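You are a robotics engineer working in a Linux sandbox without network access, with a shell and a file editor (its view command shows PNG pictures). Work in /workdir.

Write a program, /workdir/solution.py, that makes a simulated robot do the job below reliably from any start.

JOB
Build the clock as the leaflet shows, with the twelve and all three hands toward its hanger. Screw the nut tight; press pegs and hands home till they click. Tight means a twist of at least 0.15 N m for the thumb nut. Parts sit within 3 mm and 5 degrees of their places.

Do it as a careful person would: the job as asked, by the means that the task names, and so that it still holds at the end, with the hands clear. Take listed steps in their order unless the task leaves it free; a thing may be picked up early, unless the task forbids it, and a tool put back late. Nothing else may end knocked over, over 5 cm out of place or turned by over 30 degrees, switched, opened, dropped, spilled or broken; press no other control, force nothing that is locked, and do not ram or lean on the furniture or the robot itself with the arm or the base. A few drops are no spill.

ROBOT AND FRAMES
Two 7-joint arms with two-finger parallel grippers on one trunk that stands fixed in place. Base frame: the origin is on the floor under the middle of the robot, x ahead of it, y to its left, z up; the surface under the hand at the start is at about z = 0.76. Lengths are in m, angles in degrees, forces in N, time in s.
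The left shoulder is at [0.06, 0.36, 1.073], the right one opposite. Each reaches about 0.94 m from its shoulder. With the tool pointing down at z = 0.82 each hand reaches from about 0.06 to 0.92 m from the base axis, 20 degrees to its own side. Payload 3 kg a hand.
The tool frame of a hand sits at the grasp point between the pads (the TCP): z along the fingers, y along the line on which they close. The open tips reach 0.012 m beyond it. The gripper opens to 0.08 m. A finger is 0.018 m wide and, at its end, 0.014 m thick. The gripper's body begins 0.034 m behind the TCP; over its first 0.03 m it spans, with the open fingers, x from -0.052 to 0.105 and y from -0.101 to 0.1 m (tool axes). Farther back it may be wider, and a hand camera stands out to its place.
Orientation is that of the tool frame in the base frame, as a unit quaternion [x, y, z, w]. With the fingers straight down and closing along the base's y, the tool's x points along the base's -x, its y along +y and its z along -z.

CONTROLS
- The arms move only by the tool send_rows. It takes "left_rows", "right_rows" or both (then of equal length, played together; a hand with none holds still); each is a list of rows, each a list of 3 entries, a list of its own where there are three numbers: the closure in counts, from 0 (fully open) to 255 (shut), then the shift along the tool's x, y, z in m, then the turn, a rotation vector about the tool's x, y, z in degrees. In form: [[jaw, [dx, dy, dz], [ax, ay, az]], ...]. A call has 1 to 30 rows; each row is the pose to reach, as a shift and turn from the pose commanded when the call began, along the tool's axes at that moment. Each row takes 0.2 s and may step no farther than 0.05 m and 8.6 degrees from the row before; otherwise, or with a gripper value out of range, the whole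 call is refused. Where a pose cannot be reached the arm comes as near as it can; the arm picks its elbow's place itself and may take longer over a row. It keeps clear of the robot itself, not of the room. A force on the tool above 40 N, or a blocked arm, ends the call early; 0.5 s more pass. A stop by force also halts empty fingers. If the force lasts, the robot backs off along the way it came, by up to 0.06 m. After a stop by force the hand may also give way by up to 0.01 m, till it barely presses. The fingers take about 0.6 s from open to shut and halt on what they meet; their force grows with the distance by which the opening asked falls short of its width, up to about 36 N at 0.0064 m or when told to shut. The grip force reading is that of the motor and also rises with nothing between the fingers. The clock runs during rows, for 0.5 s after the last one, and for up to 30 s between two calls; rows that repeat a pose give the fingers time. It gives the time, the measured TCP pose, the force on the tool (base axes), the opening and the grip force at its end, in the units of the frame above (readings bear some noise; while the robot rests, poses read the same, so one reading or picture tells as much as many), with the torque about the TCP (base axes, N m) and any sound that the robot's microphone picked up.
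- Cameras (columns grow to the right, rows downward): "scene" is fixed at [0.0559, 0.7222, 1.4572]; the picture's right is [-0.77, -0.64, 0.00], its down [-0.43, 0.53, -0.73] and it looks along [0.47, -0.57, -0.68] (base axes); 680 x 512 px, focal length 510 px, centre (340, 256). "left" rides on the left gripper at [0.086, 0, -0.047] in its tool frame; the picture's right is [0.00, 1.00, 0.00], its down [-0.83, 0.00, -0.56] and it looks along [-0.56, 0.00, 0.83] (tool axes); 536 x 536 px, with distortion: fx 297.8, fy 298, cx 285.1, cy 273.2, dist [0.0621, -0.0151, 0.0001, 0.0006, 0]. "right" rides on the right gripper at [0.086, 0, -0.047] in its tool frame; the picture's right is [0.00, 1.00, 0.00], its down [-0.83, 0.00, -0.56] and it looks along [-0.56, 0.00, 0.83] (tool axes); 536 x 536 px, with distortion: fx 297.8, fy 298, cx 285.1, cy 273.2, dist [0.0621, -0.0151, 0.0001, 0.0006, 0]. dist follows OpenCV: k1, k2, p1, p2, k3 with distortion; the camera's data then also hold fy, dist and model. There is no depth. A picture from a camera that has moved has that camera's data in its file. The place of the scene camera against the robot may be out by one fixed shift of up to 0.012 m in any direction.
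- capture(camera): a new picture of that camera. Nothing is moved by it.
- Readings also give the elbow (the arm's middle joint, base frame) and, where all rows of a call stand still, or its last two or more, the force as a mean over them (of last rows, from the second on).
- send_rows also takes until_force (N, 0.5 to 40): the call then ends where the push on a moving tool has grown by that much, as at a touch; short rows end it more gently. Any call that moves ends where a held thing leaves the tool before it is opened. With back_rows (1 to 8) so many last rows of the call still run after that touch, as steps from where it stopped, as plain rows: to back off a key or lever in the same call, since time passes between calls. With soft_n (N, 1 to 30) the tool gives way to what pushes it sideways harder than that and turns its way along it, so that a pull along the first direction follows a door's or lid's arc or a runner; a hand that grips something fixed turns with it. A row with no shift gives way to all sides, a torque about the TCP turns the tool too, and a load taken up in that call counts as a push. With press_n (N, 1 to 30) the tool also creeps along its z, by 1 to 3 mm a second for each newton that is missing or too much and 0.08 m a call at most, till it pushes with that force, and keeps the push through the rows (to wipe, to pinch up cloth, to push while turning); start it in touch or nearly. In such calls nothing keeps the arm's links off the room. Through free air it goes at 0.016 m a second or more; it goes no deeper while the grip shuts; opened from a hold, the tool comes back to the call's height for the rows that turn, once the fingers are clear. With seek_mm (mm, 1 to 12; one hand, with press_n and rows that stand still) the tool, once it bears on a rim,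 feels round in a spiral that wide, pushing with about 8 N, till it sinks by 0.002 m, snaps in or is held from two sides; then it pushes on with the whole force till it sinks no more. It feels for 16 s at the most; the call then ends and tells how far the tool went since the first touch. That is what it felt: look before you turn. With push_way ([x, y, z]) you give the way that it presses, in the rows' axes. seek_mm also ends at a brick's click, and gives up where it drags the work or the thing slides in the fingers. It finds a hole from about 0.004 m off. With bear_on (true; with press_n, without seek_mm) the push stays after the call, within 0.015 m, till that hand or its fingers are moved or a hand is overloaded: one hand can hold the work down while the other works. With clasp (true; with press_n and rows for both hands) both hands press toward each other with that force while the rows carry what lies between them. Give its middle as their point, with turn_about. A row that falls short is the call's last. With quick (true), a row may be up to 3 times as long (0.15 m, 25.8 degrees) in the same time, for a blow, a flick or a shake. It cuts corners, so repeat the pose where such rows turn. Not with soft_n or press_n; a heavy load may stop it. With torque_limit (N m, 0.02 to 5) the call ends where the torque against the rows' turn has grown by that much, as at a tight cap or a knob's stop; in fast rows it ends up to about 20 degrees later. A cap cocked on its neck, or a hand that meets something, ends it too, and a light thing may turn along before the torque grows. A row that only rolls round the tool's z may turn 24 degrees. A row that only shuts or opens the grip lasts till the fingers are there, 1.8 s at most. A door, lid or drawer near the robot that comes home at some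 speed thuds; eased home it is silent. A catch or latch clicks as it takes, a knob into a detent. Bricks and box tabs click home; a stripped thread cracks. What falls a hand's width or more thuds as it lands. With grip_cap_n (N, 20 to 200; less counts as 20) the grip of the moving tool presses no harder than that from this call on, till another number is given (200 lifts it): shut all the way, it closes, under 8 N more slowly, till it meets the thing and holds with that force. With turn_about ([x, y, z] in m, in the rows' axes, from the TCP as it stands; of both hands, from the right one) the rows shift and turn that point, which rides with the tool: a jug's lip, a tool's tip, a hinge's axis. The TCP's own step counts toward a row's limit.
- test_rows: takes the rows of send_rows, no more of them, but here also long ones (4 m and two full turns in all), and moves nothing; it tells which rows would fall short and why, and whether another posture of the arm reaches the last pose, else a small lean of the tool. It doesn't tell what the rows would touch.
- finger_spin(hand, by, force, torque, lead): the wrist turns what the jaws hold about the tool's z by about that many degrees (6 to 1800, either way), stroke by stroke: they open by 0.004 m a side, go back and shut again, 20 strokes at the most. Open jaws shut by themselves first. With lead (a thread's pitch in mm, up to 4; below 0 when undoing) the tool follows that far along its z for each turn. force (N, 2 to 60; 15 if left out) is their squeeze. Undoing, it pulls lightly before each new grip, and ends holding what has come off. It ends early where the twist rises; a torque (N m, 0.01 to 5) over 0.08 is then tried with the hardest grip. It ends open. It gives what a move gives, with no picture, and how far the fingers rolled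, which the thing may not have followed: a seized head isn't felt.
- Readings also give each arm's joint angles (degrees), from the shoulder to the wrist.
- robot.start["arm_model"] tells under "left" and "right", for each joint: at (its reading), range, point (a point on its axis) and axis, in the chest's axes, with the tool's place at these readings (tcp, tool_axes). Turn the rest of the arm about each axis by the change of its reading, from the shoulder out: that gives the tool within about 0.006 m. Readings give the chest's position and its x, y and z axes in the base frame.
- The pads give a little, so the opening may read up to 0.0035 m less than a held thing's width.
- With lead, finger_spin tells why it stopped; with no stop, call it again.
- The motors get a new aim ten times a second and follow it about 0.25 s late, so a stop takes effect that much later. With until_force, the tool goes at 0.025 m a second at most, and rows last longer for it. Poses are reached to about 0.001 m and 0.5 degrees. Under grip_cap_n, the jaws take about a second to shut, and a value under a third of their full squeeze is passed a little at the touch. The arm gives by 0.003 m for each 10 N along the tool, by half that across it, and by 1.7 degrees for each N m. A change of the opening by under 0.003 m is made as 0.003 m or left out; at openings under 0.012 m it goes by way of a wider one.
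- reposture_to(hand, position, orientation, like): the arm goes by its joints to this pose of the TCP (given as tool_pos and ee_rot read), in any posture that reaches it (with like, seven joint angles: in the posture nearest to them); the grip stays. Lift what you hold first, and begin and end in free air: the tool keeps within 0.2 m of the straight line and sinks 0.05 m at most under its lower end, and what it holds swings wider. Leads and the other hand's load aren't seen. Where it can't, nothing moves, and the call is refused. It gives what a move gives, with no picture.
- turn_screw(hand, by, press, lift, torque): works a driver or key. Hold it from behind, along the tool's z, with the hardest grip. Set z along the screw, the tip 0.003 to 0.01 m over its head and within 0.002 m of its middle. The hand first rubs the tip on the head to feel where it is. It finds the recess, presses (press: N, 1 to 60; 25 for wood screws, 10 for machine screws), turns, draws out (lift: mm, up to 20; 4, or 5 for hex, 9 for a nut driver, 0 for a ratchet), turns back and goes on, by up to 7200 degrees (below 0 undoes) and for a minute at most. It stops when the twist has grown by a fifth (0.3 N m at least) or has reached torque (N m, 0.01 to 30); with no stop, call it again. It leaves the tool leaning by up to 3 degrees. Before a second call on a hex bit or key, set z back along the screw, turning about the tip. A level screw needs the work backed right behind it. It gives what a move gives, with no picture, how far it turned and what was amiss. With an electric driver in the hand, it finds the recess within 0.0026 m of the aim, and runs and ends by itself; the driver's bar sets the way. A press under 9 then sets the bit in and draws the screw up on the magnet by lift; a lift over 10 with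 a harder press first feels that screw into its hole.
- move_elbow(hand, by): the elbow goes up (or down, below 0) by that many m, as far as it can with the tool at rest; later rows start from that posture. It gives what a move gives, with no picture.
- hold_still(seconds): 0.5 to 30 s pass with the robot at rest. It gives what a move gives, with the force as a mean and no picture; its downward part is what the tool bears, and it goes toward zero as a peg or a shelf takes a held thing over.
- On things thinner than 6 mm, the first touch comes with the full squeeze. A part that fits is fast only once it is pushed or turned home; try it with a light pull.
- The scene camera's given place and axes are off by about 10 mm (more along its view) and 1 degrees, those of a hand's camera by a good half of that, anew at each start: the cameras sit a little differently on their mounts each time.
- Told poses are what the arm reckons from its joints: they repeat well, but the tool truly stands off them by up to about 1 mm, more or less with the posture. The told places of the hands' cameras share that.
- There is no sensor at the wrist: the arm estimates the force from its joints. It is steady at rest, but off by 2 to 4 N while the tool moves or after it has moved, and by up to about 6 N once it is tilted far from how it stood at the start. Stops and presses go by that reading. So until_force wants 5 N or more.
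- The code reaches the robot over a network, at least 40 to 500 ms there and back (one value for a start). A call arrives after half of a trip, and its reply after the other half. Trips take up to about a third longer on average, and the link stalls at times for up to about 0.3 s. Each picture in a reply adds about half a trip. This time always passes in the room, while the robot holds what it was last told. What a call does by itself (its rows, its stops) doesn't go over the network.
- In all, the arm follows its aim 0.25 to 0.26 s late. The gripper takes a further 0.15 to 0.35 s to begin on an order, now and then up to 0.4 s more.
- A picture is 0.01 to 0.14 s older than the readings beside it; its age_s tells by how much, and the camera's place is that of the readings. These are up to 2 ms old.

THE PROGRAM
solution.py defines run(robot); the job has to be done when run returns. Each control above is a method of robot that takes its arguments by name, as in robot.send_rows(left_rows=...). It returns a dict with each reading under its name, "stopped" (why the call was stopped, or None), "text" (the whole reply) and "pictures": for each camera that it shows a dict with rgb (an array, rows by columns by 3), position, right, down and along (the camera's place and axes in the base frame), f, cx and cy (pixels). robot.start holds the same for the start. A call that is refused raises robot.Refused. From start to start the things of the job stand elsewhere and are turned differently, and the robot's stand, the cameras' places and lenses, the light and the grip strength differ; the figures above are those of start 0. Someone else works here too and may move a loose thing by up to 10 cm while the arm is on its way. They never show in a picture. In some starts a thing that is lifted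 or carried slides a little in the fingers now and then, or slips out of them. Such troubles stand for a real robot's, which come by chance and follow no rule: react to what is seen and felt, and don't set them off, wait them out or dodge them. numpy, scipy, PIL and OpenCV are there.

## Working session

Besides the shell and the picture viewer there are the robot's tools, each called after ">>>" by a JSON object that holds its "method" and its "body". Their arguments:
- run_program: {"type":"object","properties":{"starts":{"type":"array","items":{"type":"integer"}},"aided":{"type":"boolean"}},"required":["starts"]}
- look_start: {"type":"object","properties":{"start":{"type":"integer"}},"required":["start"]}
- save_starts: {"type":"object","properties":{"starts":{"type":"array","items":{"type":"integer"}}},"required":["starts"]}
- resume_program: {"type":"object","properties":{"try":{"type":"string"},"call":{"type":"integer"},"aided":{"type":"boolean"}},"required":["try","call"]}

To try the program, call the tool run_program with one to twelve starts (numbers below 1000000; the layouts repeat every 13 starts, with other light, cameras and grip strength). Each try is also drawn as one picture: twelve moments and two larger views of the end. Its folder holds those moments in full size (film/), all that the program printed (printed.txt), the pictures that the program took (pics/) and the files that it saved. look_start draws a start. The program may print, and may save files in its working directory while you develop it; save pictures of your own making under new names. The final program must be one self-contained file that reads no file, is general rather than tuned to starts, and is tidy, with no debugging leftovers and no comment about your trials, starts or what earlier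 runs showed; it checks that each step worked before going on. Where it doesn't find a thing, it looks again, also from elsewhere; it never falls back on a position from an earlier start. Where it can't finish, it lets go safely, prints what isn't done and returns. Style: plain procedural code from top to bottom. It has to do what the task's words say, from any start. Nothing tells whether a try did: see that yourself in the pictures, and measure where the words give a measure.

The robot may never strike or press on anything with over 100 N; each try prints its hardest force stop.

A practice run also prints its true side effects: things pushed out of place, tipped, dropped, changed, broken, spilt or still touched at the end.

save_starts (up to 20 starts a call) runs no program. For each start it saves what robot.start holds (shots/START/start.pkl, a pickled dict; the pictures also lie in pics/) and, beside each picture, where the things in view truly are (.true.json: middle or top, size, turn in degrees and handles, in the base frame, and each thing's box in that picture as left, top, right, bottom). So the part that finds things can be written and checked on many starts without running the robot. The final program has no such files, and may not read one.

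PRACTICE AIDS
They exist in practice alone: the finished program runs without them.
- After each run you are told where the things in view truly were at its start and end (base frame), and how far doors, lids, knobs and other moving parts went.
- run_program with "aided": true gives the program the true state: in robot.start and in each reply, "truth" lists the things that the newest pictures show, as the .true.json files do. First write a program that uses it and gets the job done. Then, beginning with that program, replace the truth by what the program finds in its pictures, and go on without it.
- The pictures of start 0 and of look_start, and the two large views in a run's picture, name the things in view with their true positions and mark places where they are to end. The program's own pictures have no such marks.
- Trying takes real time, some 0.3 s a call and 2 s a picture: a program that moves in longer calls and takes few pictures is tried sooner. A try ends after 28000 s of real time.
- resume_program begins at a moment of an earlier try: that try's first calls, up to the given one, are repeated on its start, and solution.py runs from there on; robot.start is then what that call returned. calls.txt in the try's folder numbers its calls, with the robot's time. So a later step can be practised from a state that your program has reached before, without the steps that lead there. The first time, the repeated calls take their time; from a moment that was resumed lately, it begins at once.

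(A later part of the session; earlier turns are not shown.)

```bash
cd /workdir; cat dev/src/a_base.py dev/src/b_camera.py dev/src/d_room.py
```

```text
"""Build the wall clock of the leaflet with two arms and their hand cameras.

Lengths are in metres, angles in degrees and forces in newtons. A pose is a position ("at") and
a rotation matrix ("axes") in the base frame. The board frame has its origin on the work mat,
under the middle of the peg tray.
"""
import cv2
import numpy as np
from numpy.linalg import norm
from scipy import ndimage
from scipy.optimize import least_squares
from scipy.spatial.transform import Rotation

X, Y, Z = np.eye(3)
ARMS = ('right', 'left')
OTHER = {'left': 'right', 'right': 'left'}
SIDE = {'left': 1, 'right': -1}

FINGER_TIP = 0.012      # how far the tips reach beyond the TCP
FULL_OPENING = 0.08
TOUCH = 7               # force that ends a guarded move

robot_state = {}        # the robot, its newest readings and its arm model
arms = {}               # for each arm: commanded pose, jaw, camera calibration, load
board = {}              # the board frame and what is known of the clock
parts = []              # the loose parts as they were last seen


class Setback(Exception):
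    """A step went wrong in a way that another attempt may put right."""


# ---------------------------------------------------------------- geometry

def unit(vector):
    return vector / norm(vector)


def turn(axis, degrees):
    return cv2.Rodrigues(np.radians(degrees) * np.asarray(axis, float))[0]


def rotation_vector(axes):
    return Rotation.from_matrix(axes).as_rotvec(degrees=True)


def attitude(yaw, pitch=0, roll=0):
    """Tool axes. All zero: fingers down, camera toward the robot. Pitch lifts the camera."""
    return turn(Z, yaw) @ np.diag([-1., 1., -1.]) @ turn(Y, pitch) @ turn(X, roll)


def align(start, end):
    """The least rotation that takes one direction into another."""
    axis = np.cross(start, end)
    if norm(axis) < 1e-9:
        return np.eye(3) if start @ end > 0 else turn(X, 180)
    return turn(unit(axis), angle_between(start, end))


def angle_between(first, second):
    return np.degrees(np.arccos(np.clip(unit(first) @ unit(second), -1, 1)))


def heading(vector):
    return np.degrees(np.arctan2(vector[1], vector[0]))


def wrap(degrees, period=360):
    return (degrees + period / 2) % period - period / 2


def level(vector):
    return vector * [1, 1, 0]


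def at_height(point, height):
    """The point straight above or below, so high over the mat."""
    return np.array([point[0], point[1], board['at'][2] + height])


def from_board(x, y, z):
    return board['at'] + board['axes'] @ [x, y, z]


def to_board(points):
    return (points - board['at']) @ board['axes']


def grid_points(xs, ys, zs):
    return np.stack(np.meshgrid(xs, ys, zs), -1).reshape(-1, 3)


# ---------------------------------------------------------------- readings and kinematics

def call(control, **arguments):
    reply = getattr(robot_state['robot'], control)(**arguments)
    robot_state['readings'].update(reply)
    robot_state['clicks'] += any(word in line for line in reply.get('text', '').splitlines()
                                 if line.startswith('heard') for word in ('snap', 'click'))
    return reply


def reading(arm, name):
    return np.array(robot_state['readings'][f'{arm}_{name}'])


def tool_pose(arm):
    return reading(arm, 'tool_pos'), Rotation.from_quat(reading(arm, 'ee_rot')).as_matrix()


def forward(arm, joints):
    """The tool pose for these joint angles, with a point on each joint's axis and that axis."""
    model = robot_state['model'][arm]
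    rotation, shift = robot_state['chest_axes'], robot_state['chest_at']
    points, axes = [], []
    for point, axis, rest, angle in zip(model['point'], model['axis'], model['at'], joints):
        points.append(rotation @ point + shift)
        axes.append(rotation @ axis)
        step = turn(axes[-1], angle - rest)
        rotation, shift = step @ rotation, step @ (shift - points[-1]) + points[-1]
    tool_axes = rotation @ np.transpose(model['tool_axes'])
    return rotation @ model['tcp'] + shift, tool_axes, np.array(points), np.array(axes)


def refine_joints(arm, joints, at, axes):
    """Joint angles near the given ones that reach the pose, the third joint held; or None."""
    joints = np.array(joints, float)
    free = [0, 1, 3, 4, 5, 6]
    for _ in range(25):
        tool_at, tool_axes, points, joint_axes = forward(arm, joints)
        error = np.r_[at - tool_at, 0.3 * cv2.Rodrigues(axes @ tool_axes.T)[0].ravel()]
        if np.abs(error).max() < 3e-4:
            return joints
        slopes = np.r_[np.cross(joint_axes, tool_at - points).T, 0.3 * joint_axes.T][:, free]
        step = np.degrees(np.linalg.solve(slopes.T @ slopes + 1e-4 * np.eye(6), slopes.T @ error))
        joints[free] += step * min(1, 20 / np.abs(step).max())
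    return None


def within_range(arm, joints, spare=4):
    low, high = np.transpose(robot_state['model'][arm]['range'])
    return joints is not None and bool(np.all((joints > low + spare) & (joints < high - spare)))


def solve_joints(arm, at, axes, swing=0):
    """The elbow-up posture for a pose, with the third joint at `swing`; None if out of reach."""
    shoulder = forward(arm, robot_state['model'][arm]['at'])[2][0]
    bearing = heading(at - shoulder)
    lean = rotation_vector(align(-Z, axes[:, 2]))
    upright = align(axes[:, 2], -Z) @ axes
    roll = -SIDE[arm] * (bearing - heading(-upright[:, 0]))
    joints = np.array([-SIDE[arm] * bearing, 20, 0, 130, 0, 30, wrap(roll + 45) - 45])
    easy = shoulder + 0.5 * unit(level(at - shoulder)) + (at[2] - shoulder[2]) * Z
    for share in np.linspace(0, 1, 3 + int(norm(lean) / 25)):
        joints[2] = swing * share
        joints = refine_joints(arm, joints, easy + share * (at - easy), turn(lean, share) @ upright)
        if joints is None:
            return None
    joints[6] = wrap(joints[6] + 45) - 45
    return joints if within_range(arm, joints) else None


# ---------------------------------------------------------------- short moves

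def jaw_count(opening):
    return int(round(255 * (1 - opening / FULL_OPENING)))


def adopt_pose(arm):
    """Take the measured pose for the commanded one, as after a stop or a press."""
    arms[arm]['at'], arms[arm]['axes'] = tool_pose(arm)


def move(arm, at, axes=None, opening=None, step=0.04, **limits):
    """Move the tool in a straight line. Returns the robot's reply."""
    state = arms[arm]
    if opening is not None:
        state['jaw'] = jaw_count(opening)
    if axes is not None:
        state['aim'] = axes
    shift = state['axes'].T @ (at - state['at'])
    spin = rotation_vector(state['axes'].T @ state['aim'])
    count = int(np.clip(np.ceil(max(norm(shift) / step, norm(spin) / 8)), 1, 30))
    rows = [[state['jaw'], (shift * k / count).tolist(), (spin * k / count).tolist()]
            for k in range(1, count + 1)]
    reply = call('send_rows', **{f'{arm}_rows': rows}, **limits)
    adopt_pose(arm)
    if not reply['stopped'] and norm(state['at'] - at) < 0.003:
        state['at'], state['axes'] = at, state['aim']
    return reply


def stand(arm, count=1, **limits):
    """Send rows that keep the pose, for the fingers or for a press."""
    rows = [[arms[arm]['jaw'], [0, 0, 0], [0, 0, 0]]] * count
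    reply = call('send_rows', **{f'{arm}_rows': rows}, **limits)
    if reply['stopped'] or 'press_n' in limits:
        adopt_pose(arm)
    return reply


def set_opening(arm, opening):
    """Open or shut the fingers. Returns the gap that they then have."""
    arms[arm]['jaw'] = jaw_count(opening)
    stand(arm)
    return float(reading(arm, 'finger_gap'))


def back_off(arm, distance):
    """Draw the tool back along its own axis."""
    return move(arm, arms[arm]['at'] - distance * arms[arm]['aim'][:, 2])


# ---------------------------------------------------------------- cameras

CAMERA_AT = np.array([0.086, 0, -0.047])


def told_axes(picture):
    left, _, right = np.linalg.svd(np.transpose([picture['right'], picture['down'], picture['along']]))
    return left @ right


def look(arm):
    """Take a picture with this arm's camera. Its told place also gives the settled tool pose."""
    state = arms[arm]
    picture = call('capture', camera=arm)['pictures'][arm]
    state['axes'] = told_axes(picture) @ state['mount'].T
    state['at'] = picture['position'] - state['axes'] @ CAMERA_AT - state['offset']
    view = {'arm': arm, 'at': state['at'], 'axes': state['axes'],
            'rgb': cv2.GaussianBlur(picture['rgb'].astype(np.float32), (0, 0), 0.7),
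            'focal': np.array([picture['f'], picture.get('fy', picture['f'])]),
            'centre': np.array([picture['cx'], picture['cy']]),
            'warp': np.array(picture.get('dist', np.zeros(5))),
            'gap': float(reading(arm, 'finger_gap'))}
    view['open'] = beside_fingers(view)
    return view


def camera_pose(view, calibration=None):
    """Where the camera was; the calibration is a shift and a turn from its told mount."""
    state = arms[view['arm']]
    calibration = state['calibration'] if calibration is None else calibration
    return (view['at'] + view['axes'] @ (CAMERA_AT + calibration[:3]),
            view['axes'] @ turn(calibration[3:], 1) @ state['mount'])


def project(view, points, calibration=None):
    eye, axes = camera_pose(view, calibration)
    local = (points - eye) @ axes
    depth = np.maximum(local[..., 2], 1e-3)
    x, y = np.clip(local[..., 0] / depth, -1.5, 1.5), np.clip(local[..., 1] / depth, -1.5, 1.5)
    k1, k2, p1, p2, k3 = view['warp']
    r2 = x * x + y * y
    radial = 1 + r2 * (k1 + r2 * (k2 + r2 * k3))
    bent = np.stack([x * radial + 2 * p1 * x * y + p2 * (r2 + 2 * x * x),
                     y * radial + p1 * (r2 + 2 * y * y) + 2 * p2 * x * y], -1)
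    return bent * view['focal'] + view['centre']


def beside_fingers(view):
    """A mask of the picture that is 0 where the gripper's own fingers are."""
    mask = np.ones(view['rgb'].shape[:2], np.uint8)
    inner = view['gap'] / 2
    pad = grid_points([-0.0095, 0.0095], [inner, inner + 0.016], [-0.014, 0.012])
    knuckle = np.r_[grid_points([-0.012, 0.012], [inner + 0.004, inner + 0.019], [-0.004]),
                    grid_points([-0.016, 0.016], [inner + 0.002, inner + 0.034], [-0.034, -0.06])]
    for side in (-1, 1):
        for piece in (pad, knuckle):
            corners = project(view, view['at'] + (piece * [1, side, 1]) @ view['axes'].T)
            cv2.fillConvexPoly(mask, cv2.convexHull(np.round(corners).astype(np.int32)), 0)
    return mask


def sample(view, points):
    """White-balanced colours at a grid of points, and whether each point is in sight."""
    pixels = project(view, points).astype(np.float32)
    colours = cv2.remap(view['rgb'], pixels, None, cv2.INTER_LINEAR, borderMode=cv2.BORDER_REPLICATE)
    seen = cv2.remap(view['open'], pixels, None, cv2.INTER_NEAREST) > 0
    return colours * arms[view['arm']]['balance'], seen


def plane_points(centre, axes, half, step):
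    """A grid in the plane of the first two axes: rows run along the first one."""
    rows, columns = (np.arange(-round(h / step), round(h / step) + 1) * step
                     for h in np.broadcast_to(half, 2))
    return centre + rows[:, None, None] * axes[:, 0] + columns[None, :, None] * axes[:, 1]


def tints(colours):
    """Log brightness, and how much redder than green and greener than blue."""
    red, green, blue = np.moveaxis(np.log(colours + 8), -1, 0)
    return green, red - green, green - blue


def ramp(values, low, high):
    return np.clip((values - low) / (high - low), 0, 1)


def disc(radius):
    size = 2 * int(round(radius)) + 1
    return cv2.getStructuringElement(cv2.MORPH_ELLIPSE, (size, size))


def colour_mask(colours, seen, colour, step):
    """How much each sample looks like a part of this colour, from 0 to 1."""
    light, redness, yellowness = tints(colours)
    if colour == 'gold':
        mask = ramp(yellowness - np.abs(redness), 0.1, 0.42) * ramp(colours[..., 0] - colours[..., 2], 12, 28)
    elif colour == 'red':
        mask = ramp(redness - 1.5 * np.abs(yellowness), 0.17, 0.5)
    elif colour == 'blue':
        mask = ramp(-yellowness, 0.25, 0.55)
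    else:
        # Shadows are dark too, but they keep the mat's green.
        size = 2 * int(0.017 / step) + 1
        shade = cv2.morphologyEx(light, cv2.MORPH_CLOSE, np.ones((size, size), np.uint8)) - light
        not_green = cv2.GaussianBlur(np.clip(redness - yellowness, -0.1, 0.15), (0, 0), 1)
        mask = (ramp(shade * (1 + 4 * not_green), 0.5, 1) * ramp(redness + yellowness, 0.4, 0.25)
                * ramp(-yellowness, 0.45, 0.3))
    mask = (mask * seen).astype(np.float32)
    if colour != 'black':
        # A glint has no colour, but lies between coloured sides.
        bridged = cv2.morphologyEx(mask, cv2.MORPH_CLOSE, disc(0.0025 / step))
        mask = np.where(colours.max(-1) > 215, bridged, mask)
    return mask


def fill_holes(mask):
    solid = mask > 0.5
    return np.where(ndimage.binary_erosion(ndimage.binary_fill_holes(solid), iterations=2), 1, mask)


def blobs(mask, points, smallest, largest, step):
    """The middles of the round blobs in a mask whose diameter lies in this range."""
    count, labels, stats, _ = cv2.connectedComponentsWithStats(mask.astype(np.uint8))
    found = []
    for label in range(1, count):
        diameter = 2 * np.sqrt(stats[label, cv2.CC_STAT_AREA] / np.pi) * step
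        span = stats[label, 2:4].max() * step
        if smallest < diameter < largest and span < 1.15 * diameter + step:
            found.append(points[labels == label].mean(0))
    return found


def dark_spots(view, centre, axes, half):
    """The peg holes that show in a light, flat face."""
    step = 0.0004
    points = plane_points(centre, axes, half, step)
    colours, seen = sample(view, points)
    light = colours.mean(-1)
    size = 2 * int(0.008 / step) + 1
    face = cv2.morphologyEx(light, cv2.MORPH_CLOSE, np.ones((size, size), np.uint8))
    return blobs((light < 0.63 * face) | ~seen, points, 0.004, 0.0085, step)


# ---------------------------------------------------------------- what stands in the way

TABLE_HEIGHT = 0.76
# Heights over the mat, and outlines in the board frame as (x, y, half length, half width, radius).
TABLE_TOP, TRAY_TOP, POST_TOP, CASE_RIM, DIAL_FACE = -0.009, 0.010, 0.009, 0.029, 0.037
HANGER_TOP, MOVEMENT_TOP, DIAL_HUB_TOP, THREAD_TOP, SHAFT_TOP = 0.026, 0.026, 0.047, 0.059, 0.083
TABLE_EDGE, MAT_EDGE = -0.228, -0.21
TABLE = (TABLE_EDGE + 1, 0, 1, 2, 0)
MAT = (MAT_EDGE + 0.165, 0.225, 0.165, 0.42, 0)
TRAY = (0, 0, 0.0625, 0.085, 0)
POSTS = ((0.015, -0.145), (-0.045, -0.145))
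WALL = (0, -1.49, 2, 1, 0)
SHELF = (0.77, 0, 0.5, 2, 0)        # the back of the table, where tall things stand
DIAL_RADIUS, HOLE_RING = 0.095, 0.072
TRAY_HOLES = grid_points([-0.044, 0, 0.044], [-0.066, -0.022, 0.022, 0.066], [0])
DIAL_HOLES = np.array([turn(Z, -30 * hour) @ X * HOLE_RING for hour in range(12)])


def post(point, radius, top, margin):
    """An upright cylinder round a point, as a solid: outline, top and the room to leave it."""
    return (*to_board(point)[:2], 0, 0, radius, top, margin)


def height_of(point):
    return to_board(point)[..., 2]


def supports():
    """The solids on which a part can lie."""
    solids = [(*TABLE, TABLE_TOP, 0.0008), (*MAT, 0, 0.0008), (*TRAY, TRAY_TOP, 0.0012)]
    if 'face' in board:
        solids.append(post(board['face'], DIAL_RADIUS, DIAL_FACE, 0.0008))
    for part in parts:
        if part['kind'] == 'dial':
            solids.append(post(part['at'], DIAL_RADIUS, height_of(part['at']) - 0.005, 0.0012))
    return solids


def part_solids(part, with_body=True):
    kind, at, axes = KINDS[part['kind']], part['at'], part['axes']
    upright = abs(axes[2, 2]) > 0.8
    solids = []
    if with_body:
        radius = kind['width'] / 2 + (0 if upright else 0.0015)
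        top = height_of(at) + (kind['height'] if upright else kind['width']) / 2
        solids.append(post(at, radius, top, 0.001))
        if 'peg' in part['kind']:
            stem = at - 0.0105 * axes[:, 2]
            solids.append(post(stem, 0.004, height_of(stem) + 0.003, 0.001))
    if part['kind'] in POINTERS:
        for distance in np.arange(0.012, reach_of(kind['shape']), 0.007):
            spot = at + axes @ [distance, 0, 0.0005 - kind['height'] / 2]
            solids.append(post(spot, 0.004, height_of(spot) + (0.0005 if upright else 0.004), 0.0008))
    return solids


def obstacles(target=None):
    """All solids on the board but for the body of the part that is to be gripped."""
    shaft = board['shaft']
    solids = supports() + [(*spot, 0, 0, 0.006, POST_TOP + 0.008, 0.001) for spot in POSTS]
    solids += [post(shaft, 0.092, CASE_RIM, 0.003), post(shaft, 0.012, SHAFT_TOP, 0.005)]
    x, y, _ = to_board(shaft)
    for dx, dy in ((0.1, 0), (-0.1, 0), (0, 0.1), (0, -0.1)):       # the chocks round the case
        solids.append((x + dx, y + dy, 0.007 if dx else 0.03, 0.007 if dy else 0.03, 0, HANGER_TOP, 0.003))
    solids.append(post(shaft + 0.113 * board['hanger'], 0.019, HANGER_TOP, 0.002))
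    if 'face' in board:
        solids.append(post(shaft, 0.021, THREAD_TOP, 0.002))
        solids += [post(hole_at(hour), 0.007, DIAL_FACE + 0.012, 0.0015) for hour in board['pegs']]
    for part in parts:
        solids += part_solids(part, part is not target)
    return np.array(solids)


def hole_at(hour):
    return board['face'] + turn(Z, board['twelve']) @ DIAL_HOLES[hour % 12]


def outline_distance(local, solids):
    """For each point of the board frame and each solid, the level distance from its outline."""
    solids = np.asarray(solids)
    beyond = np.abs(local[..., None, :2] - solids[:, :2]) - solids[:, 2:4]
    return norm(np.maximum(beyond, 0), axis=-1) + np.minimum(beyond.max(-1), 0) - solids[:, 4]


def clearances(points, solids):
    """For each solid, the room that is left between it and the nearest of the points."""
    local = to_board(points)
    gaps = np.maximum(outline_distance(local, solids), local[:, 2:] - solids[:, 5])
    return gaps.min(0) - solids[:, 6]


def room_to_furniture(points, radii=0):
    """The least distance from the wall, the back of the table and the leaflet's sloping stand."""
    local = to_board(points)
    x, y, z = local.T
    wall, shelf = outline_distance(local, [WALL, SHELF]).T
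    leaflet = np.max([0.085 - y, 0.81 * (0.15 - x) + 0.58 * (z - TABLE_TOP), z - 0.27], axis=0)
    return np.min(np.min([wall - 0.02, np.maximum(shelf, z - 0.3), leaflet], axis=0) - radii)


def ground_height(point):
    solids = np.array(supports())
    under = outline_distance(to_board(point), solids) < 0
    return solids[under, 5].max(initial=TABLE_TOP)


def rays_to_height(eye, points, height):
    """Where the lines of sight through these points come down to a height over the mat."""
    drop = np.maximum(height_of(eye) - height_of(points), 1e-6)
    return eye + (points - eye) * ((height_of(eye) - height) / drop)[..., None]


def hidden(eye, points, centre, colour):
    """Which lines of sight tell nothing about a part at `centre`."""
    screens = [post(board['shaft'], 0.093, CASE_RIM, 0)] + supports()[2:]
    blocked = np.zeros(points.shape[:-1], bool)
    for solid in screens:
        if solid[5] > height_of(centre) and outline_distance(to_board(centre), [solid])[0] > -0.003:
            on_top = to_board(rays_to_height(eye, points, solid[5]))
            blocked |= outline_distance(on_top, [solid])[..., 0] < 0
    if colour == 'black':
        blocked |= to_board(rays_to_height(eye, points, TABLE_TOP))[..., 0] < TABLE_EDGE - 0.004
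    return blocked


def gripper_points(opening):
    """Points all over the gripper, in the tool frame."""
    inner = opening / 2
    finger = np.r_[grid_points(np.linspace(-0.009, 0.009, 5), inner + np.linspace(0, 0.014, 4), [0.012]),
                   grid_points([-0.009, 0, 0.009], [inner, inner + 0.015], [0.004, -0.004]),
                   grid_points([-0.011, 0, 0.011], [inner + 0.012, inner + 0.022], [-0.016]),
                   grid_points([-0.012, 0, 0.012], [inner + 0.03], [-0.028])]
    return np.r_[finger, finger * [1, -1, 1],
                 grid_points(np.linspace(-0.032, 0.032, 5), np.linspace(-0.101, 0.101, 13), [-0.034]),
                 grid_points([-0.032, 0.032], [-0.101, 0.101], [-0.09]),
                 grid_points([-0.052], np.linspace(-0.04, 0.04, 5), [-0.06, -0.095]),
                 grid_points([0.07, 0.088, 0.105], [-0.016, 0, 0.016], [-0.03])]


def carried_points(arm):
    """Points on the gripper as it stands and on its load, in the tool frame."""
    points = gripper_points(max(float(reading(arm, 'finger_gap')), 0.02))
    load = arms[arm]['load']
    if load:
        outline = np.concatenate(KINDS[load['kind']]['shape'])
        points = np.r_[points, outline @ load['axes'].T + load['at']]
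    return points


def arm_balls(arm, joints):
    """Middles and radii of balls that fill the arm from the shoulder to the fingers."""
    at, axes, points, _ = forward(arm, joints)
    flange = at - 0.2 * axes[:, 2]
    links = np.r_[np.linspace(points[0], points[2], 4), np.linspace(points[3], points[4], 6), [flange]]
    hand = np.array([[0, 0, -0.13], [0, -0.065, -0.07], [0, 0, -0.07], [0, 0.065, -0.07],
                     [0.086, 0, -0.047], [0, 0, -0.01]])
    return (np.r_[links, hand @ axes.T + at],
            np.r_[[0.08] * 6, [0.07] * 5, 0.055, 0.045, 0.05, 0.045, 0.025, 0.03])


def room_for_links(arm, joints):
    middles, radii = arm_balls(arm, joints)
    return room_to_furniture(middles[:12], radii[:12]) if 'at' in board else 1


def room_between(arm, joints, other_joints):
    (mine, my_radii), (its, its_radii) = arm_balls(arm, joints), arm_balls(OTHER[arm], other_joints)
    return np.min(norm(mine[:, None] - its, axis=2) - my_radii[:, None] - its_radii)


# ---------------------------------------------------------------- long moves

def posture_for(arm, at, axes, swings=(0, -25, 25)):
    """A posture for the pose that keeps the arm's links off the furniture, or None."""
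    for swing in swings:
        joints = solve_joints(arm, at, axes, swing)
        if joints is not None and room_for_links(arm, joints) > 0:
            return joints
    return None


def joint_path(stops):
    path = [stops[0]]
    for start, end in zip(stops, stops[1:]):
        path += list(np.linspace(start, end, 3 + int(np.abs(end - start).max() / 5))[1:])
    return path


def keeps_room(rooms, wanted):
    """Whether a path has the wanted room all along, or about as much as its ends have."""
    return min(rooms) > min(wanted, rooms[0] - 0.002, rooms[-1] - 0.002)


def clear_of_things(arm, path):
    points = carried_points(arm)
    solids = obstacles() if 'at' in board else None
    rooms = []
    for joints in path:
        at, axes, _, _ = forward(arm, joints)
        placed = points @ axes.T + at
        if solids is None:
            rooms.append(placed[:, 2].min() - 0.95)
        else:
            rooms.append(min(clearances(placed, solids).min(), room_to_furniture(placed),
                             room_for_links(arm, joints)))
    return keeps_room(rooms, 0.018)


def clear_of_arm(arm, path, other_joints, wanted=0.03):
    rooms = [room_between(arm, joints, other_joints) for joints in path]
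    return min(rooms) > min(wanted, rooms[0] - 0.002)


def routes(arm, goal):
    """Lists of postures that lead to the goal clear of all things, the shortest first."""
    start = reading(arm, 'joint angles')

    def raised(joints, rise):
        at, axes, _, _ = forward(arm, joints)
        inward = -0.4 * rise * unit(level(at - forward(arm, joints)[2][0])) * (joints[3] < 100)
        return refine_joints(arm, joints, at + rise * Z + inward, axes)

    options = [[]]
    for rise in (0.05, 0.12, 0.25):
        above_start, above_goal = raised(start, rise), raised(goal, rise)
        options += [[above_goal], [above_start], [above_start, above_goal]]
    for stops in options:
        if all(within_range(arm, stop, 1) for stop in stops):
            path = joint_path([start, *stops, goal])
            if clear_of_things(arm, path):
                yield [*stops, goal], path


def check_load(arm, reply):
    """Raise a setback if the part has left the fingers."""
    load = arms[arm]['load']
    if load and ('left the tool' in (reply['stopped'] or '')
                 or reading(arm, 'finger_gap') < min(load['width'] - 0.0035, 0.7 * load['width'])):
        arms[arm]['load'] = None
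        raise Setback(f'the {load["kind"]} slipped out of the fingers')


def follow(arm, stops):
    for joints in stops:
        at, axes, _, _ = forward(arm, joints)
        try:
            reply = call('reposture_to', hand=arm, position=at.tolist(), like=joints.tolist(),
                         orientation=Rotation.from_matrix(axes).as_quat().tolist())
        except robot_state['robot'].Refused as refusal:
            raise Setback(f'the {arm} arm cannot go there: {refusal}') from None
        adopt_pose(arm)
        arms[arm]['aim'] = arms[arm]['axes']
        check_load(arm, reply)
        if reply['stopped']:
            raise Setback(f'the {arm} arm was stopped: {reply["stopped"]}')


def rest_postures(arm):
    spots = ([0.42, 0.36, 1.06], [0.42, 0.44, 1.2], [0.38, 0.46, 1.42])
    return [solve_joints(arm, spot * np.array([1, SIDE[arm], 1]), attitude(0)) for spot in spots]


def step_aside(arm, goal):
    """Move an arm to a resting posture, if there is a way past the other one."""
    for stops, path in routes(arm, goal):
        if clear_of_arm(arm, path, reading(OTHER[arm], 'joint angles')):
            follow(arm, stops)
            return True
    return False


def travel(arm, joints, axes, company=False):
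    """Go through free air to a posture. The other arm makes room, unless its company is wanted."""
    other = OTHER[arm]
    for stops, path in routes(arm, joints):
        if clear_of_arm(arm, path, reading(other, 'joint angles'), 0.01 if company else 0.03) or any(
                clear_of_arm(arm, path, rest) and step_aside(other, rest)
                for rest in ([] if company else rest_postures(other))):
            follow(arm, stops)
            arms[arm]['aim'] = axes
            return
    raise Setback(f'there is no free way for the {arm} arm')


def carry(arm, at, **limits):
    """A straight move that must end with the load still in the fingers."""
    reply = move(arm, at, **limits)
    check_load(arm, reply)
    return reply
```

```bash
cd /workdir; cat dev/src/c_shapes.py dev/src/e_find.py
```

```text
# ---------------------------------------------------------------- outlines of the parts

def lathe(*profile):
    """A convex body of revolution about z, from (radius, height) pairs in millimetres."""
    around = np.linspace(0, 2 * np.pi, 20, endpoint=False)
    return np.concatenate([np.c_[r * np.cos(around), r * np.sin(around), np.full(20, z)]
                           for r, z in profile]) / 1000


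def blade(height, *profile):
    """A flat, convex strip along x, from (distance, half width) pairs in millimetres."""
    return np.array([[x, side * half, height + rise] for x, half in profile
                     for side in (-1, 1) for rise in (0, 1)]) / 1000


# Each part's frame lies in the middle of its head or hub: z is up on the clock, x along a blade.
PEG_HEAD = lathe((7, -6), (7, 3), (4.5, 6))
PEG = [PEG_HEAD, lathe((3, -6), (3, -12), (2, -13))]
HUB = lathe((7.5, -4.5), (7.5, 4.5))
WHITE_STEP = lathe((2.8, 59), (2.8, 69))        # on the shaft; it hides the gold behind it
KINDS = {
    'rubber washer': {'colour': 'black', 'width': 0.026, 'height': 0.003,
                      'shape': [lathe((13, -1.5), (13, 1.5))]},
    'brass washer': {'colour': 'gold', 'width': 0.024, 'height': 0.002,
                     'shape': [lathe((12, -1), (12, 1))]},
    'nut': {'colour': 'gold', 'width': 0.027, 'height': 0.009,
            'shape': [lathe((13, -4.5), (13, 4.5))]},
    'red peg': {'colour': 'red', 'width': 0.014, 'height': 0.012, 'shape': PEG},
    'gold peg': {'colour': 'gold', 'width': 0.014, 'height': 0.012, 'shape': PEG},
    'hour hand': {'colour': 'black', 'width': 0.015, 'height': 0.009,
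                  'shape': [HUB, blade(-4.5, (0, 2), (30, 1.8)),
                            blade(-4.5, (26, 1.5), (36, 5.5), (50, 0))]},
    'minute hand': {'colour': 'black', 'width': 0.015, 'height': 0.009,
                    'shape': [HUB, blade(-4.5, (0, 2), (50, 1.6)),
                              blade(-4.5, (45, 1.5), (58, 4), (80, 0))]},
    'second hand': {'colour': 'red', 'width': 0.013, 'height': 0.010,
                    'shape': [lathe((6.5, -5), (6.5, 3), (3, 5)), blade(-5, (0, 2), (70, 1.3), (84, 0))]},
    'dial': {'colour': 'blue', 'width': 0.042, 'height': 0.010,
             'shape': [lathe((21, -5), (21, 5)), lathe((95, -13), (95, -5))]},
}
POINTERS = ('hour hand', 'minute hand', 'second hand')
LOOK_ALIKES = {'nut': 'brass washer', 'brass washer': 'nut',
               'hour hand': 'minute hand', 'minute hand': 'hour hand'}
STEM_WIDTH, PEG_LENGTH = 0.006, 0.019
# How high over the mat the middle of each part sits on the shaft.
SEATS = {'rubber washer': 0.0275, 'dial': 0.042, 'brass washer': 0.048, 'nut': 0.053,
         'hour hand': 0.063, 'minute hand': 0.073, 'second hand': 0.083}
# A blurred edge shows in a mask as this power of the share that the part fills.
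EDGE_POWER = {'gold': 2.7, 'red': 2.3, 'black': 1.2}


def reach_of(shape):
    return max(norm(piece, axis=1).max() for piece in shape)


def make_patch(view, centre, colour, half, step):
    """The colour mask round a point, as a small pinhole camera aimed at that point sees it."""
    eye, camera_axes = camera_pose(view)
    distance = norm(centre - eye)
    along = (centre - eye) / distance
    right = unit(np.cross(camera_axes[:, 1], along))
    down = np.cross(along, right)
    points = plane_points(centre, np.c_[down, right], half, step)
    colours, seen = sample(view, points)
    mask = fill_holes(colour_mask(colours, seen, colour, step))
    seen &= ~hidden(eye, points, centre, colour)
    grain = max(distance / view['focal'][0], 0.0005)
    blur = max(0.7, 0.8 * grain / step)
    return {'eye': eye, 'axes': np.c_[right, down, along], 'scale': distance / step, 'step': step,
            'mask': mask * seen, 'seen': seen,
            'response': np.linspace(0, 1, 256, dtype=np.float32) ** EDGE_POWER[colour],
            'blur': cv2.getGaussianKernel(2 * int(2.5 * blur + 0.5) + 1, blur),
            'weight': float(0.5 * np.sqrt(step * 0.0005) / grain)}


def silhouette(patch, shape, at, axes):
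    """The mask that a shape in this pose would give."""
    size, fine = len(patch['mask']), 2
    canvas = np.zeros((size * fine, size * fine), np.uint8)
    for piece in shape:
        local = (piece @ axes.T + at - patch['eye']) @ patch['axes']
        pixels = local[:, :2] / local[:, 2:] * patch['scale'] * fine + (size * fine - 1) / 2
        hull = cv2.convexHull(np.round(16 * pixels).astype(np.int32))
        cv2.fillConvexPoly(canvas, hull, 0 if piece is WHITE_STEP else 255, shift=4)
    drawn = cv2.resize(canvas, (size, size), interpolation=cv2.INTER_AREA)
    drawn = cv2.sepFilter2D(drawn, -1, patch['blur'], patch['blur'])
    return cv2.LUT(drawn, patch['response']) * patch['seen']


def mismatch(patches, shape, at, axes):
    return np.concatenate([(silhouette(patch, shape, at, axes) - patch['mask']).ravel() * patch['weight']
                           for patch in patches])


def overlap(patches, shape, at, axes):
    """How well the masks agree with a pose close to its outline, from 0 to 1."""
    both = either = 1e-9
    for patch in patches:
        drawn = silhouette(patch, shape, at, axes)
        near = cv2.dilate((drawn > 0.2).astype(np.uint8), disc(0.003 / patch['step']))
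        both += np.minimum(drawn, patch['mask']).sum() * patch['weight']
        either += (np.maximum(drawn, patch['mask']) * near).sum() * patch['weight']
    return both / either if either > 1 else 0


def fit_pose(patches, shape, at, axes, slack, frame=np.eye(3), rounds=8):
    """Move a shape till it matches the patches. Returns its pose and what is left unexplained.

    `slack` tells how far it may be from the given pose: three shifts and three turns along the
    axes of `frame`. Where it is 0 the pose is held.
    """
    slack = np.array(slack, float)
    free = np.flatnonzero(slack)
    probes = np.repeat([patches[0]['step'], np.degrees(patches[0]['step'] / reach_of(shape))], 3)

    def pose(change):
        return at + frame @ change[:3], turn(frame @ change[3:], 1) @ axes

    def residuals(change):
        return np.r_[mismatch(patches, shape, *pose(change)), change[free] / slack[free]]

    change = np.zeros(6)
    left = residuals(change)
    for _ in range(rounds):
        slopes = np.array([residuals(change + probe / 2) - residuals(change - probe / 2)
                           for probe in np.diag(probes)[free]])
        step = np.zeros(6)
        step[free] = -np.linalg.solve(slopes @ slopes.T, slopes @ left) * probes[free]
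        share, tried = min(((k, residuals(change + k * step)) for k in (0.5, 1, 2.5)),
                           key=lambda option: option[1] @ option[1])
        if tried @ tried > left @ left - 0.02:
            break
        change, left = change + share * step, tried
    return (*pose(change), float(left @ left))


# ---------------------------------------------------------------- finding the board

def view_pose(target, distance, yaw, pitch):
    """The tool pose from which the hand camera looks at a point."""
    axes = attitude(yaw, pitch)
    return target - axes @ (distance * np.array([-0.56, 0, 0.83]) + CAMERA_AT), axes


def look_from(arm, poses):
    """Take a picture from the first of these poses that is free and in reach; None if none is."""
    points = carried_points(arm)
    for at, axes in poses:
        placed = points @ axes.T + at
        if 'at' in board and min(clearances(placed, obstacles()).min(), room_to_furniture(placed)) < 0.008:
            continue
        joints = posture_for(arm, at, axes)
        if joints is not None:
            travel(arm, joints, axes)
            return look(arm)
    return None


def balance_white(views, points):
    """Scale a camera's colours so that the mat, seen at these points, is grey."""
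    state = arms[views[0]['arm']]
    samples = [sample(view, points) for view in views]
    middle = np.median(np.concatenate([colours[seen] for colours, seen in samples]), axis=0)
    state['balance'] = (state['balance'] * middle[1] / middle).astype(np.float32)


def spot_board(view):
    """Make out the peg tray and the case in an overhead picture. Returns whether both show."""
    step, mat_height = 0.002, TABLE_HEIGHT - TABLE_TOP
    points = plane_points(np.array([0.55, 0, mat_height + TRAY_TOP]), np.eye(3), (0.35, 0.55), step)
    balance_white([view], points[100:250, 100:400])
    colours, seen = sample(view, points)
    light, redness, yellowness = tints(colours)
    usual = np.median(light[100:250, 100:400][seen[100:250, 100:400]])
    wood = seen & (redness > 0.1) & (yellowness > 0.1) & (light > usual - 0.4)
    wood = cv2.morphologyEx(ndimage.binary_fill_holes(wood).astype(np.uint8), cv2.MORPH_OPEN, disc(7))
    brown = (seen & (redness > 0.1) & (light < usual - 0.15)).astype(np.float32)
    ring = disc(0.088 / step).astype(np.float32)
    roundness = cv2.filter2D(brown + np.float32(0.3) * ~seen, -1, ring / ring.sum(),
                             borderType=cv2.BORDER_CONSTANT)
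    for outline in cv2.findContours(wood, cv2.RETR_EXTERNAL, cv2.CHAIN_APPROX_NONE)[0]:
        corners = points[outline[:, 0, 1], outline[:, 0, 0], :2].astype(np.float32)
        centre, sides, slant = cv2.minAreaRect(corners)
        if np.abs(np.sort(sides) - [2 * TRAY[2], 2 * TRAY[3]]).max() < 0.015 and roundness.max() > 0.5:
            case = points[np.unravel_index(roundness.argmax(), roundness.shape)]
            axes = turn(Z, wrap(slant + (90 if sides[0] > sides[1] else 0), 180))
            board.update(at=np.array([*centre, mat_height]), axes=axes, hanger=axes[:, 0])
            board['shaft'] = at_height(rays_to_height(camera_pose(view)[0], case, CASE_RIM / 2), 0)
            return True
    return False


def find_board():
    for arm in ARMS:
        set_opening(arm, FULL_OPENING)
    for x, y in ((0.52, -0.06), (0.58, -0.15), (0.46, -0.1), (0.52, 0.04), (0.5, -0.3)):
        view = look_from('right', [(np.array([x, y, 1.11]), attitude(0, 30))])
        if view and spot_board(view):
            return
    raise Setback('the peg tray and the case are not in sight')


def fit_holes(views, pattern, at, yaw, slack, tolerance, calibration=None):
    """Fit a level pattern of holes to the dark spots in the views.

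    `slack` tells how far x, y, z and yaw may change. With a calibration, that of the camera is
    fitted too. Returns position, yaw, calibration and the number of spots that agree.
    """
    start = np.r_[at, yaw, [] if calibration is None else calibration]
    slack = np.r_[slack, [] if calibration is None else [0.02] * 3 + [2] * 3]
    half = np.abs(pattern[:, :2]).max(0) + tolerance + 0.008

    def holes(values):
        return pattern @ turn(Z, values[3]).T + values[:3]

    pixels = []
    for view in views:
        spots = np.reshape(dark_spots(view, at, turn(Z, yaw), half), (-1, 3))
        apart = norm(spots[:, None] - holes(start), axis=2)
        near = apart.min(1) < tolerance
        pixels.append((view, project(view, spots[near]), apart.argmin(1)[near]))

    def residuals(values):
        trial = None if calibration is None else values[4:]
        return np.concatenate([(project(view, holes(values)[which], trial) - seen).ravel() * 2
                               for view, seen, which in pixels] + [(values - start) / slack])

    fit = least_squares(residuals, start, loss='soft_l1', x_scale=slack)
    misses = norm(fit.fun[:-len(start)].reshape(-1, 2), axis=1) / 2
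    return fit.x[:3], fit.x[3], fit.x[4:], int(np.sum(misses < 2))


def calibrate(arm):
    """Find how the camera sits on the hand, from the tray's holes seen from several sides.

    The first arm fixes the board frame; the other one's readings are shifted to agree with it.
    """
    state, views, offsets = arms[arm], [], []
    set_opening(arm, FULL_OPENING)
    for yaw, pitch, distance in ((0, 25, 0.22), (-35, 10, 0.16), (10, -5, 0.15), (45, 32, 0.17),
                                 (80, 0, 0.15), (115, 22, 0.17)):
        view = look_from(arm, [view_pose(from_board(0, 0, TRAY_TOP), distance, -SIDE[arm] * (yaw + extra), lean)
                               for extra in (0, 20, -20) for lean in (pitch, pitch / 2, 0)])
        if view:
            views.append(view)
            offsets.append(view['at'] - tool_pose(arm)[0])
    if len(views) < 4:
        raise Setback(f'the {arm} arm cannot look at the tray from enough sides')
    offset = np.mean(offsets, axis=0)
    for view in views:
        view['at'] = view['at'] - offset
    balance_white(views, plane_points(from_board(-0.13, -0.02, 0), board['axes'], (0.055, 0.14), 0.003))
    at, yaw = from_board(0, 0, TRAY_TOP), heading(board['axes'][:, 0])
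    for tolerance in (0.021, 0.008, 0.002):
        at, yaw, state['calibration'], count = fit_holes(
            views, TRAY_HOLES, at, yaw, [0.03, 0.03, 0.00002, 10], tolerance, state['calibration'])
    if count < 4 * len(views):
        raise Setback(f'the {arm} camera does not make out the holes of the tray')
    if arm == ARMS[0]:
        board.update(at=at - TRAY_TOP * Z, axes=turn(Z, yaw))
    state['offset'] = state['offset'] + offset + level(at - board['at'])


# ---------------------------------------------------------------- finding the clock

def shaft_shape():
    """The shaft and what there is of gold round it at this stage, from the mat's level up."""
    fitted = board['fitted']
    foot = 47 if 'dial' in fitted else 29 if 'rubber washer' in fitted else 26
    rings = [piece + SEATS[name] * Z for name in ('brass washer', 'nut') if name in fitted
             for piece in KINDS[name]['shape']]
    return rings + [lathe((4, foot), (4, 59)), WHITE_STEP, lathe((1.5, 69), (1.5, 77))]


def screen_off(patch, shape, at, axes):
    """Leave out of a patch what this shape may cover."""
    covered = (silhouette(patch, shape, at, axes) > 0.1).astype(np.uint8)
    patch['seen'] = patch['seen'] & (cv2.dilate(covered, disc(0.0008 / patch['step'])) == 0)
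    patch['mask'] = patch['mask'] * patch['seen']


def locate_shaft(views, search=0.0):
    """Measure where the shaft stands. Returns whether the pictures bear it out."""
    shape, guess = shaft_shape(), board['shaft']
    patches = []
    for view in views:
        patch = make_patch(view, guess + 0.055 * Z, 'gold', 0.034 + search, 0.0004 + search / 40)
        load = arms[view['arm']]['load']
        if load:
            screen_off(patch, KINDS[load['kind']]['shape'], view['at'] + view['axes'] @ load['at'],
                       view['axes'] @ load['axes'])
        for name, seat in SEATS.items():
            if name in POINTERS and name in board['fitted']:
                screen_off(patch, KINDS[name]['shape'], guess + seat * Z, turn(Z, heading(board['hanger'])))
        patches.append(patch)
    span = np.linspace(-1, 1, 9) * max(search, 0.004)
    start = min(guess + grid_points(span, span, [0]),
                key=lambda at: np.sum(mismatch(patches, shape, at, np.eye(3)) ** 2))
    at, axes, _ = fit_pose(patches, shape, at_height(start, 0), np.eye(3), [0.01, 0.01, 0.0003, 0, 0, 0])
    found = overlap(patches, shape, at, axes) > 0.45
    if found:
        if 'face' in board:
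            board['face'] = board['face'] + level(at - guess)
        board['shaft'] = at
    return found


def locate_hanger(view):
    """Find the way from the shaft to the brass hanger. Returns whether it shows."""
    bearings = np.radians(np.arange(0, 360, 0.25))
    ways = np.c_[np.cos(bearings), np.sin(bearings), 0 * bearings]
    radii = np.linspace(0.097, 0.126, 30)
    colours, seen = sample(view, at_height(board['shaft'], HANGER_TOP) + ways[:, None] * radii[:, None])
    gold = colour_mask(colours, seen, 'gold', 0.001).mean(1)
    share = ndimage.uniform_filter1d(gold, 52, mode='wrap')
    near = ways @ ways[share.argmax()] > np.cos(np.radians(8.5))
    if share.max() < 0.5 or seen[near].mean() < 0.98:
        return False
    board['hanger'] = unit(gold[near] @ ways[near])
    return True


def flower_heading(views, face, yaw):
    """At which of twelve headings, 30 degrees apart, the blue flower is; None if glare hides it."""
    headings = yaw + np.arange(0, 360, 30)
    points = np.concatenate([plane_points(face + turn(Z, way) @ X * 0.038, np.eye(3), 0.008, 0.001)
                             for way in headings])
    blueness = np.zeros(12)
    for view in views:
        colours, seen = sample(view, points)
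        tint = np.where(seen, -tints(colours)[2], np.nan).reshape(12, -1).mean(1)
        if np.isfinite(tint).sum() > 3:
            blueness = np.fmax(blueness, tint - np.nanpercentile(tint, 70))
    second, first = np.sort(blueness)[-2:]
    return wrap(headings[blueness.argmax()]) if first > max(0.12, second + 0.07) else None


def measure_dial(views, face, expected=None):
    """The dial's pose from a rough place of its face, or None.

    The holes give its heading but for whole hours. The flower tells the twelve, or else the
    heading that is expected.
    """
    spots = [spot - face for view in views for spot in dark_spots(view, face, np.eye(3), 0.09)]
    phases = [np.exp(12j * np.radians(heading(spot))) for spot in spots if abs(norm(spot) - HOLE_RING) < 0.012]
    yaw = np.angle(np.sum(phases), deg=True) / 12
    for tolerance in (0.016, 0.003):
        face, yaw, _, count = fit_holes(views, DIAL_HOLES, face, yaw, [0.02, 0.02, 0.005, 20], tolerance)
    twelve = flower_heading(views, face, yaw)
    if twelve is None and expected is not None and abs(wrap(yaw - expected, 30)) < 6:
        twelve = expected + wrap(yaw - expected, 30)
    return (face + 0.005 * Z, turn(Z, twelve)) if count >= 6 and twelve is not None else None


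def spot_rim(views):
    """About where the face of the loose dial is, by its blue rim; or None."""
    step = 0.002
    points = plane_points(from_board(0, 0.25, 0.008), board['axes'], (0.35, 0.7), step)
    rim = disc(0.096 / step) - np.pad(disc(0.086 / step), 5)
    blue = np.max([colour_mask(*sample(view, points), 'blue', step) for view in views], axis=0)
    share = cv2.filter2D(blue, -1, rim / np.float32(rim.sum()), borderType=cv2.BORDER_CONSTANT)
    return points[np.unravel_index(share.argmax(), share.shape)] if share.max() > 0.12 else None


# ---------------------------------------------------------------- finding loose parts

def come_to_ground(eye, point):
    """The place on this line of sight that lies just over the tray, the mat or the like."""
    for top in sorted({solid[5] for solid in supports()}, reverse=True):
        spot = rays_to_height(eye, point, top + 0.005)
        if ground_height(spot) >= top:
            break
    return spot


def sightings_in(view, colour, centre, half):
    """Places where a patch of this colour is thick enough for a head or a hub, with its size."""
    step = 0.001
    points = plane_points(at_height(centre, 0.005), board['axes'], half, step)
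    mask = fill_holes(colour_mask(*sample(view, points), colour, step)) > 0.5
    depth = cv2.distanceTransform(mask.astype(np.uint8), cv2.DIST_L2, 5) * step
    peaks = (depth > 0.0036) & (depth < 0.022) & (depth >= cv2.dilate(depth, disc(6)) - 0.0003)
    labels, count = ndimage.label(peaks, np.ones((3, 3)))
    eye = camera_pose(view)[0]
    middles = np.round(ndimage.center_of_mass(peaks, labels, range(1, count + 1))).astype(int)
    return [(depth[row, column], come_to_ground(eye, points[row, column])) for row, column in middles]


def could_be_loose(spot):
    """Whether a part might lie here, and not a piece of the clock, the leaflet or the floor."""
    x, y, _ = to_board(spot)
    from_shaft = level(spot - board['shaft'])
    on_hanger = 0.08 < from_shaft @ board['hanger'] < 0.148 and norm(np.cross(from_shaft, board['hanger'])) < 0.02
    on_leaflet = x > 0.2 and y > 0.1
    seated = any(norm(level(spot - hole_at(hour))) < 0.011 for hour in board['pegs'])
    return (x > TABLE_EDGE - 0.003 and y > -0.46 and norm(from_shaft) > 0.022
            and not (on_hanger or on_leaflet or seated))


def resting_poses(name, spot):
    """The ways in which such a part can lie at a place, as (shape, position, axes)."""
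    kind, ground = KINDS[name], ground_height(spot)
    shape = kind['shape']
    flat, side = (at_height(spot, ground + kind[size] / 2) for size in ('height', 'width'))
    if 'washer' in name:
        on_post = min(norm(to_board(spot)[:2] - centre) for centre in POSTS) < 0.008
        return [(shape, flat + on_post * POST_TOP * Z, np.eye(3))]
    if name == 'nut':
        return [(shape, flat, np.eye(3))] + [(shape, side, turn(Z, yaw) @ turn(Y, 90)) for yaw in range(0, 180, 30)]
    if 'peg' in name:
        poses = [(shape, side, turn(Z, yaw) @ turn(Y, 90)) for yaw in range(0, 360, 20)]
        return poses + [([PEG_HEAD], flat, np.eye(3)) if ground > 0.005 else (shape, flat, turn(X, 180))]
    dip = np.degrees(kind['width'] / 2 / reach_of(shape))
    rolls = ((flat, np.eye(3)), (flat, turn(Y, 1.1 * dip) @ turn(X, 180)),
             (side, turn(Y, dip) @ turn(X, 90)), (side, turn(Y, dip) @ turn(X, -90)))
    return [(shape, at, turn(Z, yaw) @ roll) for yaw in range(0, 360, 5) for at, roll in rolls]


def near_a_step(spot):
    tops = {ground_height(spot + shift) for shift in grid_points([-0.014, 0, 0.014], [-0.014, 0, 0.014], [0])}
    return len(tops) > 1


def identify(views, colour, spot):
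    """The part of this colour that best explains what the views show at a place; or None."""
    def in_sight(view):
        return sample(view, plane_points(spot, np.eye(3), 0.006, 0.003))[1].mean() > 0.7

    views = sorted(filter(in_sight, views), key=lambda view: norm(camera_pose(view)[0] - spot))[:3]
    if not views:
        return None
    uneven = near_a_step(spot)
    guesses = []
    for name, kind in KINDS.items():
        if kind['colour'] != colour or name in board['fitted']:
            continue
        half = 0.094 if name in POINTERS else 0.028
        patches = [make_patch(view, spot, colour, half, 0.001) for view in views]
        blank = sum(np.sum((patch['mask'] * patch['weight']) ** 2) for patch in patches)
        poses = sorted(resting_poses(name, spot), key=lambda pose: np.sum(mismatch(patches, *pose) ** 2))
        tried = []
        for shape, at, axes in poses:
            if len(tried) < 5 and all(norm(rotation_vector(axes @ other.T)) > 25 for other in tried):
                tried.append(axes)
                slack = [0.01, 0.01, 0.004 if uneven else 0.001, 1, 1, 30]
                at, axes, left = fit_pose(patches, shape, at, axes, slack, rounds=5)
                guesses.append((blank - left, name, shape, at, tried[-1], axes))
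    if not guesses:
        return None
    _, name, shape, at, rest, axes = max(guesses, key=lambda guess: guess[0])
    step = 0.0005 if norm(camera_pose(views[0])[0] - spot) < 0.2 else 0.0008
    patches = [make_patch(view, at, colour, reach_of(shape) + 0.008, step) for view in views]
    axes = axes @ align(rest[2], axes[2])
    at, axes, left = fit_pose(patches, shape, at, axes, [0.01, 0.01, 0.003 if uneven else 0.001, 0, 0, 30])
    tilted = fit_pose(patches, shape, at, axes, [0.01, 0.01, 0.003, 12, 12, 30])
    if left - tilted[2] > (0.15 if uneven else 0.4) * left and norm(rotation_vector(tilted[1] @ axes.T)) > 6:
        at, axes, _ = tilted
    quality = overlap(patches, shape, at, axes)
    return {'kind': name, 'at': at, 'axes': axes, 'quality': quality} if quality > 0.5 else None


def covered_by_part(spot, found):
    solids = [solid for part in found for solid in part_solids(part)]
    return bool(solids) and outline_distance(to_board(spot), solids).min() < 0.004


def find_parts(views, colours, centre, half):
    """All loose parts of these colours that the views show in a stretch of the table."""
    found = []
    for colour in colours:
        sightings = [each for view in views for each in sightings_in(view, colour, centre, half)]
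        tried, same_colour = [], []
        for _, spot in sorted(sightings, key=lambda sighting: -sighting[0]):
            fresh = all(norm(spot - other) > 0.006 for other in tried) and not covered_by_part(spot, same_colour)
            if fresh and could_be_loose(spot):
                tried.append(spot)
                part = identify(views, colour, spot)
                if part and could_be_loose(part['at']) and not covered_by_part(part['at'], same_colour):
                    same_colour.append(part)
        found += same_colour
    return found


def survey(closely=False):
    """Look over the whole work place and list the loose parts anew. Returns the views."""
    if closely:
        stations = [(x, y, 0.24) for y in np.arange(-0.3, 0.7, 0.16) for x in (-0.14, 0.1)]
    else:
        stations = [(-0.04, y, 0.33) for y in (-0.2, -0.02, 0.17, 0.33, 0.52)]
    views = []
    for x, y, distance in stations:
        arm = 'right' if y < 0.2 else 'left'
        if reading(arm, 'finger_gap') < FULL_OPENING - 0.005:
            set_opening(arm, FULL_OPENING)
        views.append(look_from(arm, [view_pose(from_board(x + (30 - pitch) * 0.002, y, 0), distance, yaw, pitch)
                                     for yaw in (0, -40, 40) for pitch in (30, 20, 10, 0)]))
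    views = [view for view in views if view]
    inspected = [part for part in parts if part.get('looks')]
    parts.clear()
    face = None if 'dial' in board['fitted'] else spot_rim(views)
    if face is not None:
        pose = measure_dial(views, face)
        at, axes = pose or (face + 0.005 * Z, np.eye(3))
        parts.append({'kind': 'dial', 'at': at, 'axes': axes, 'twelve known': bool(pose)})
    for part in find_parts(views, ('gold', 'red', 'black'), from_board(0.03, 0.17, 0), (0.28, 0.64)):
        # What was seen from close by is trusted more, as long as the part has kept its place.
        parts.append(next((old for old in inspected if norm(old['at'] - part['at']) < 0.005), part))
    return views
```

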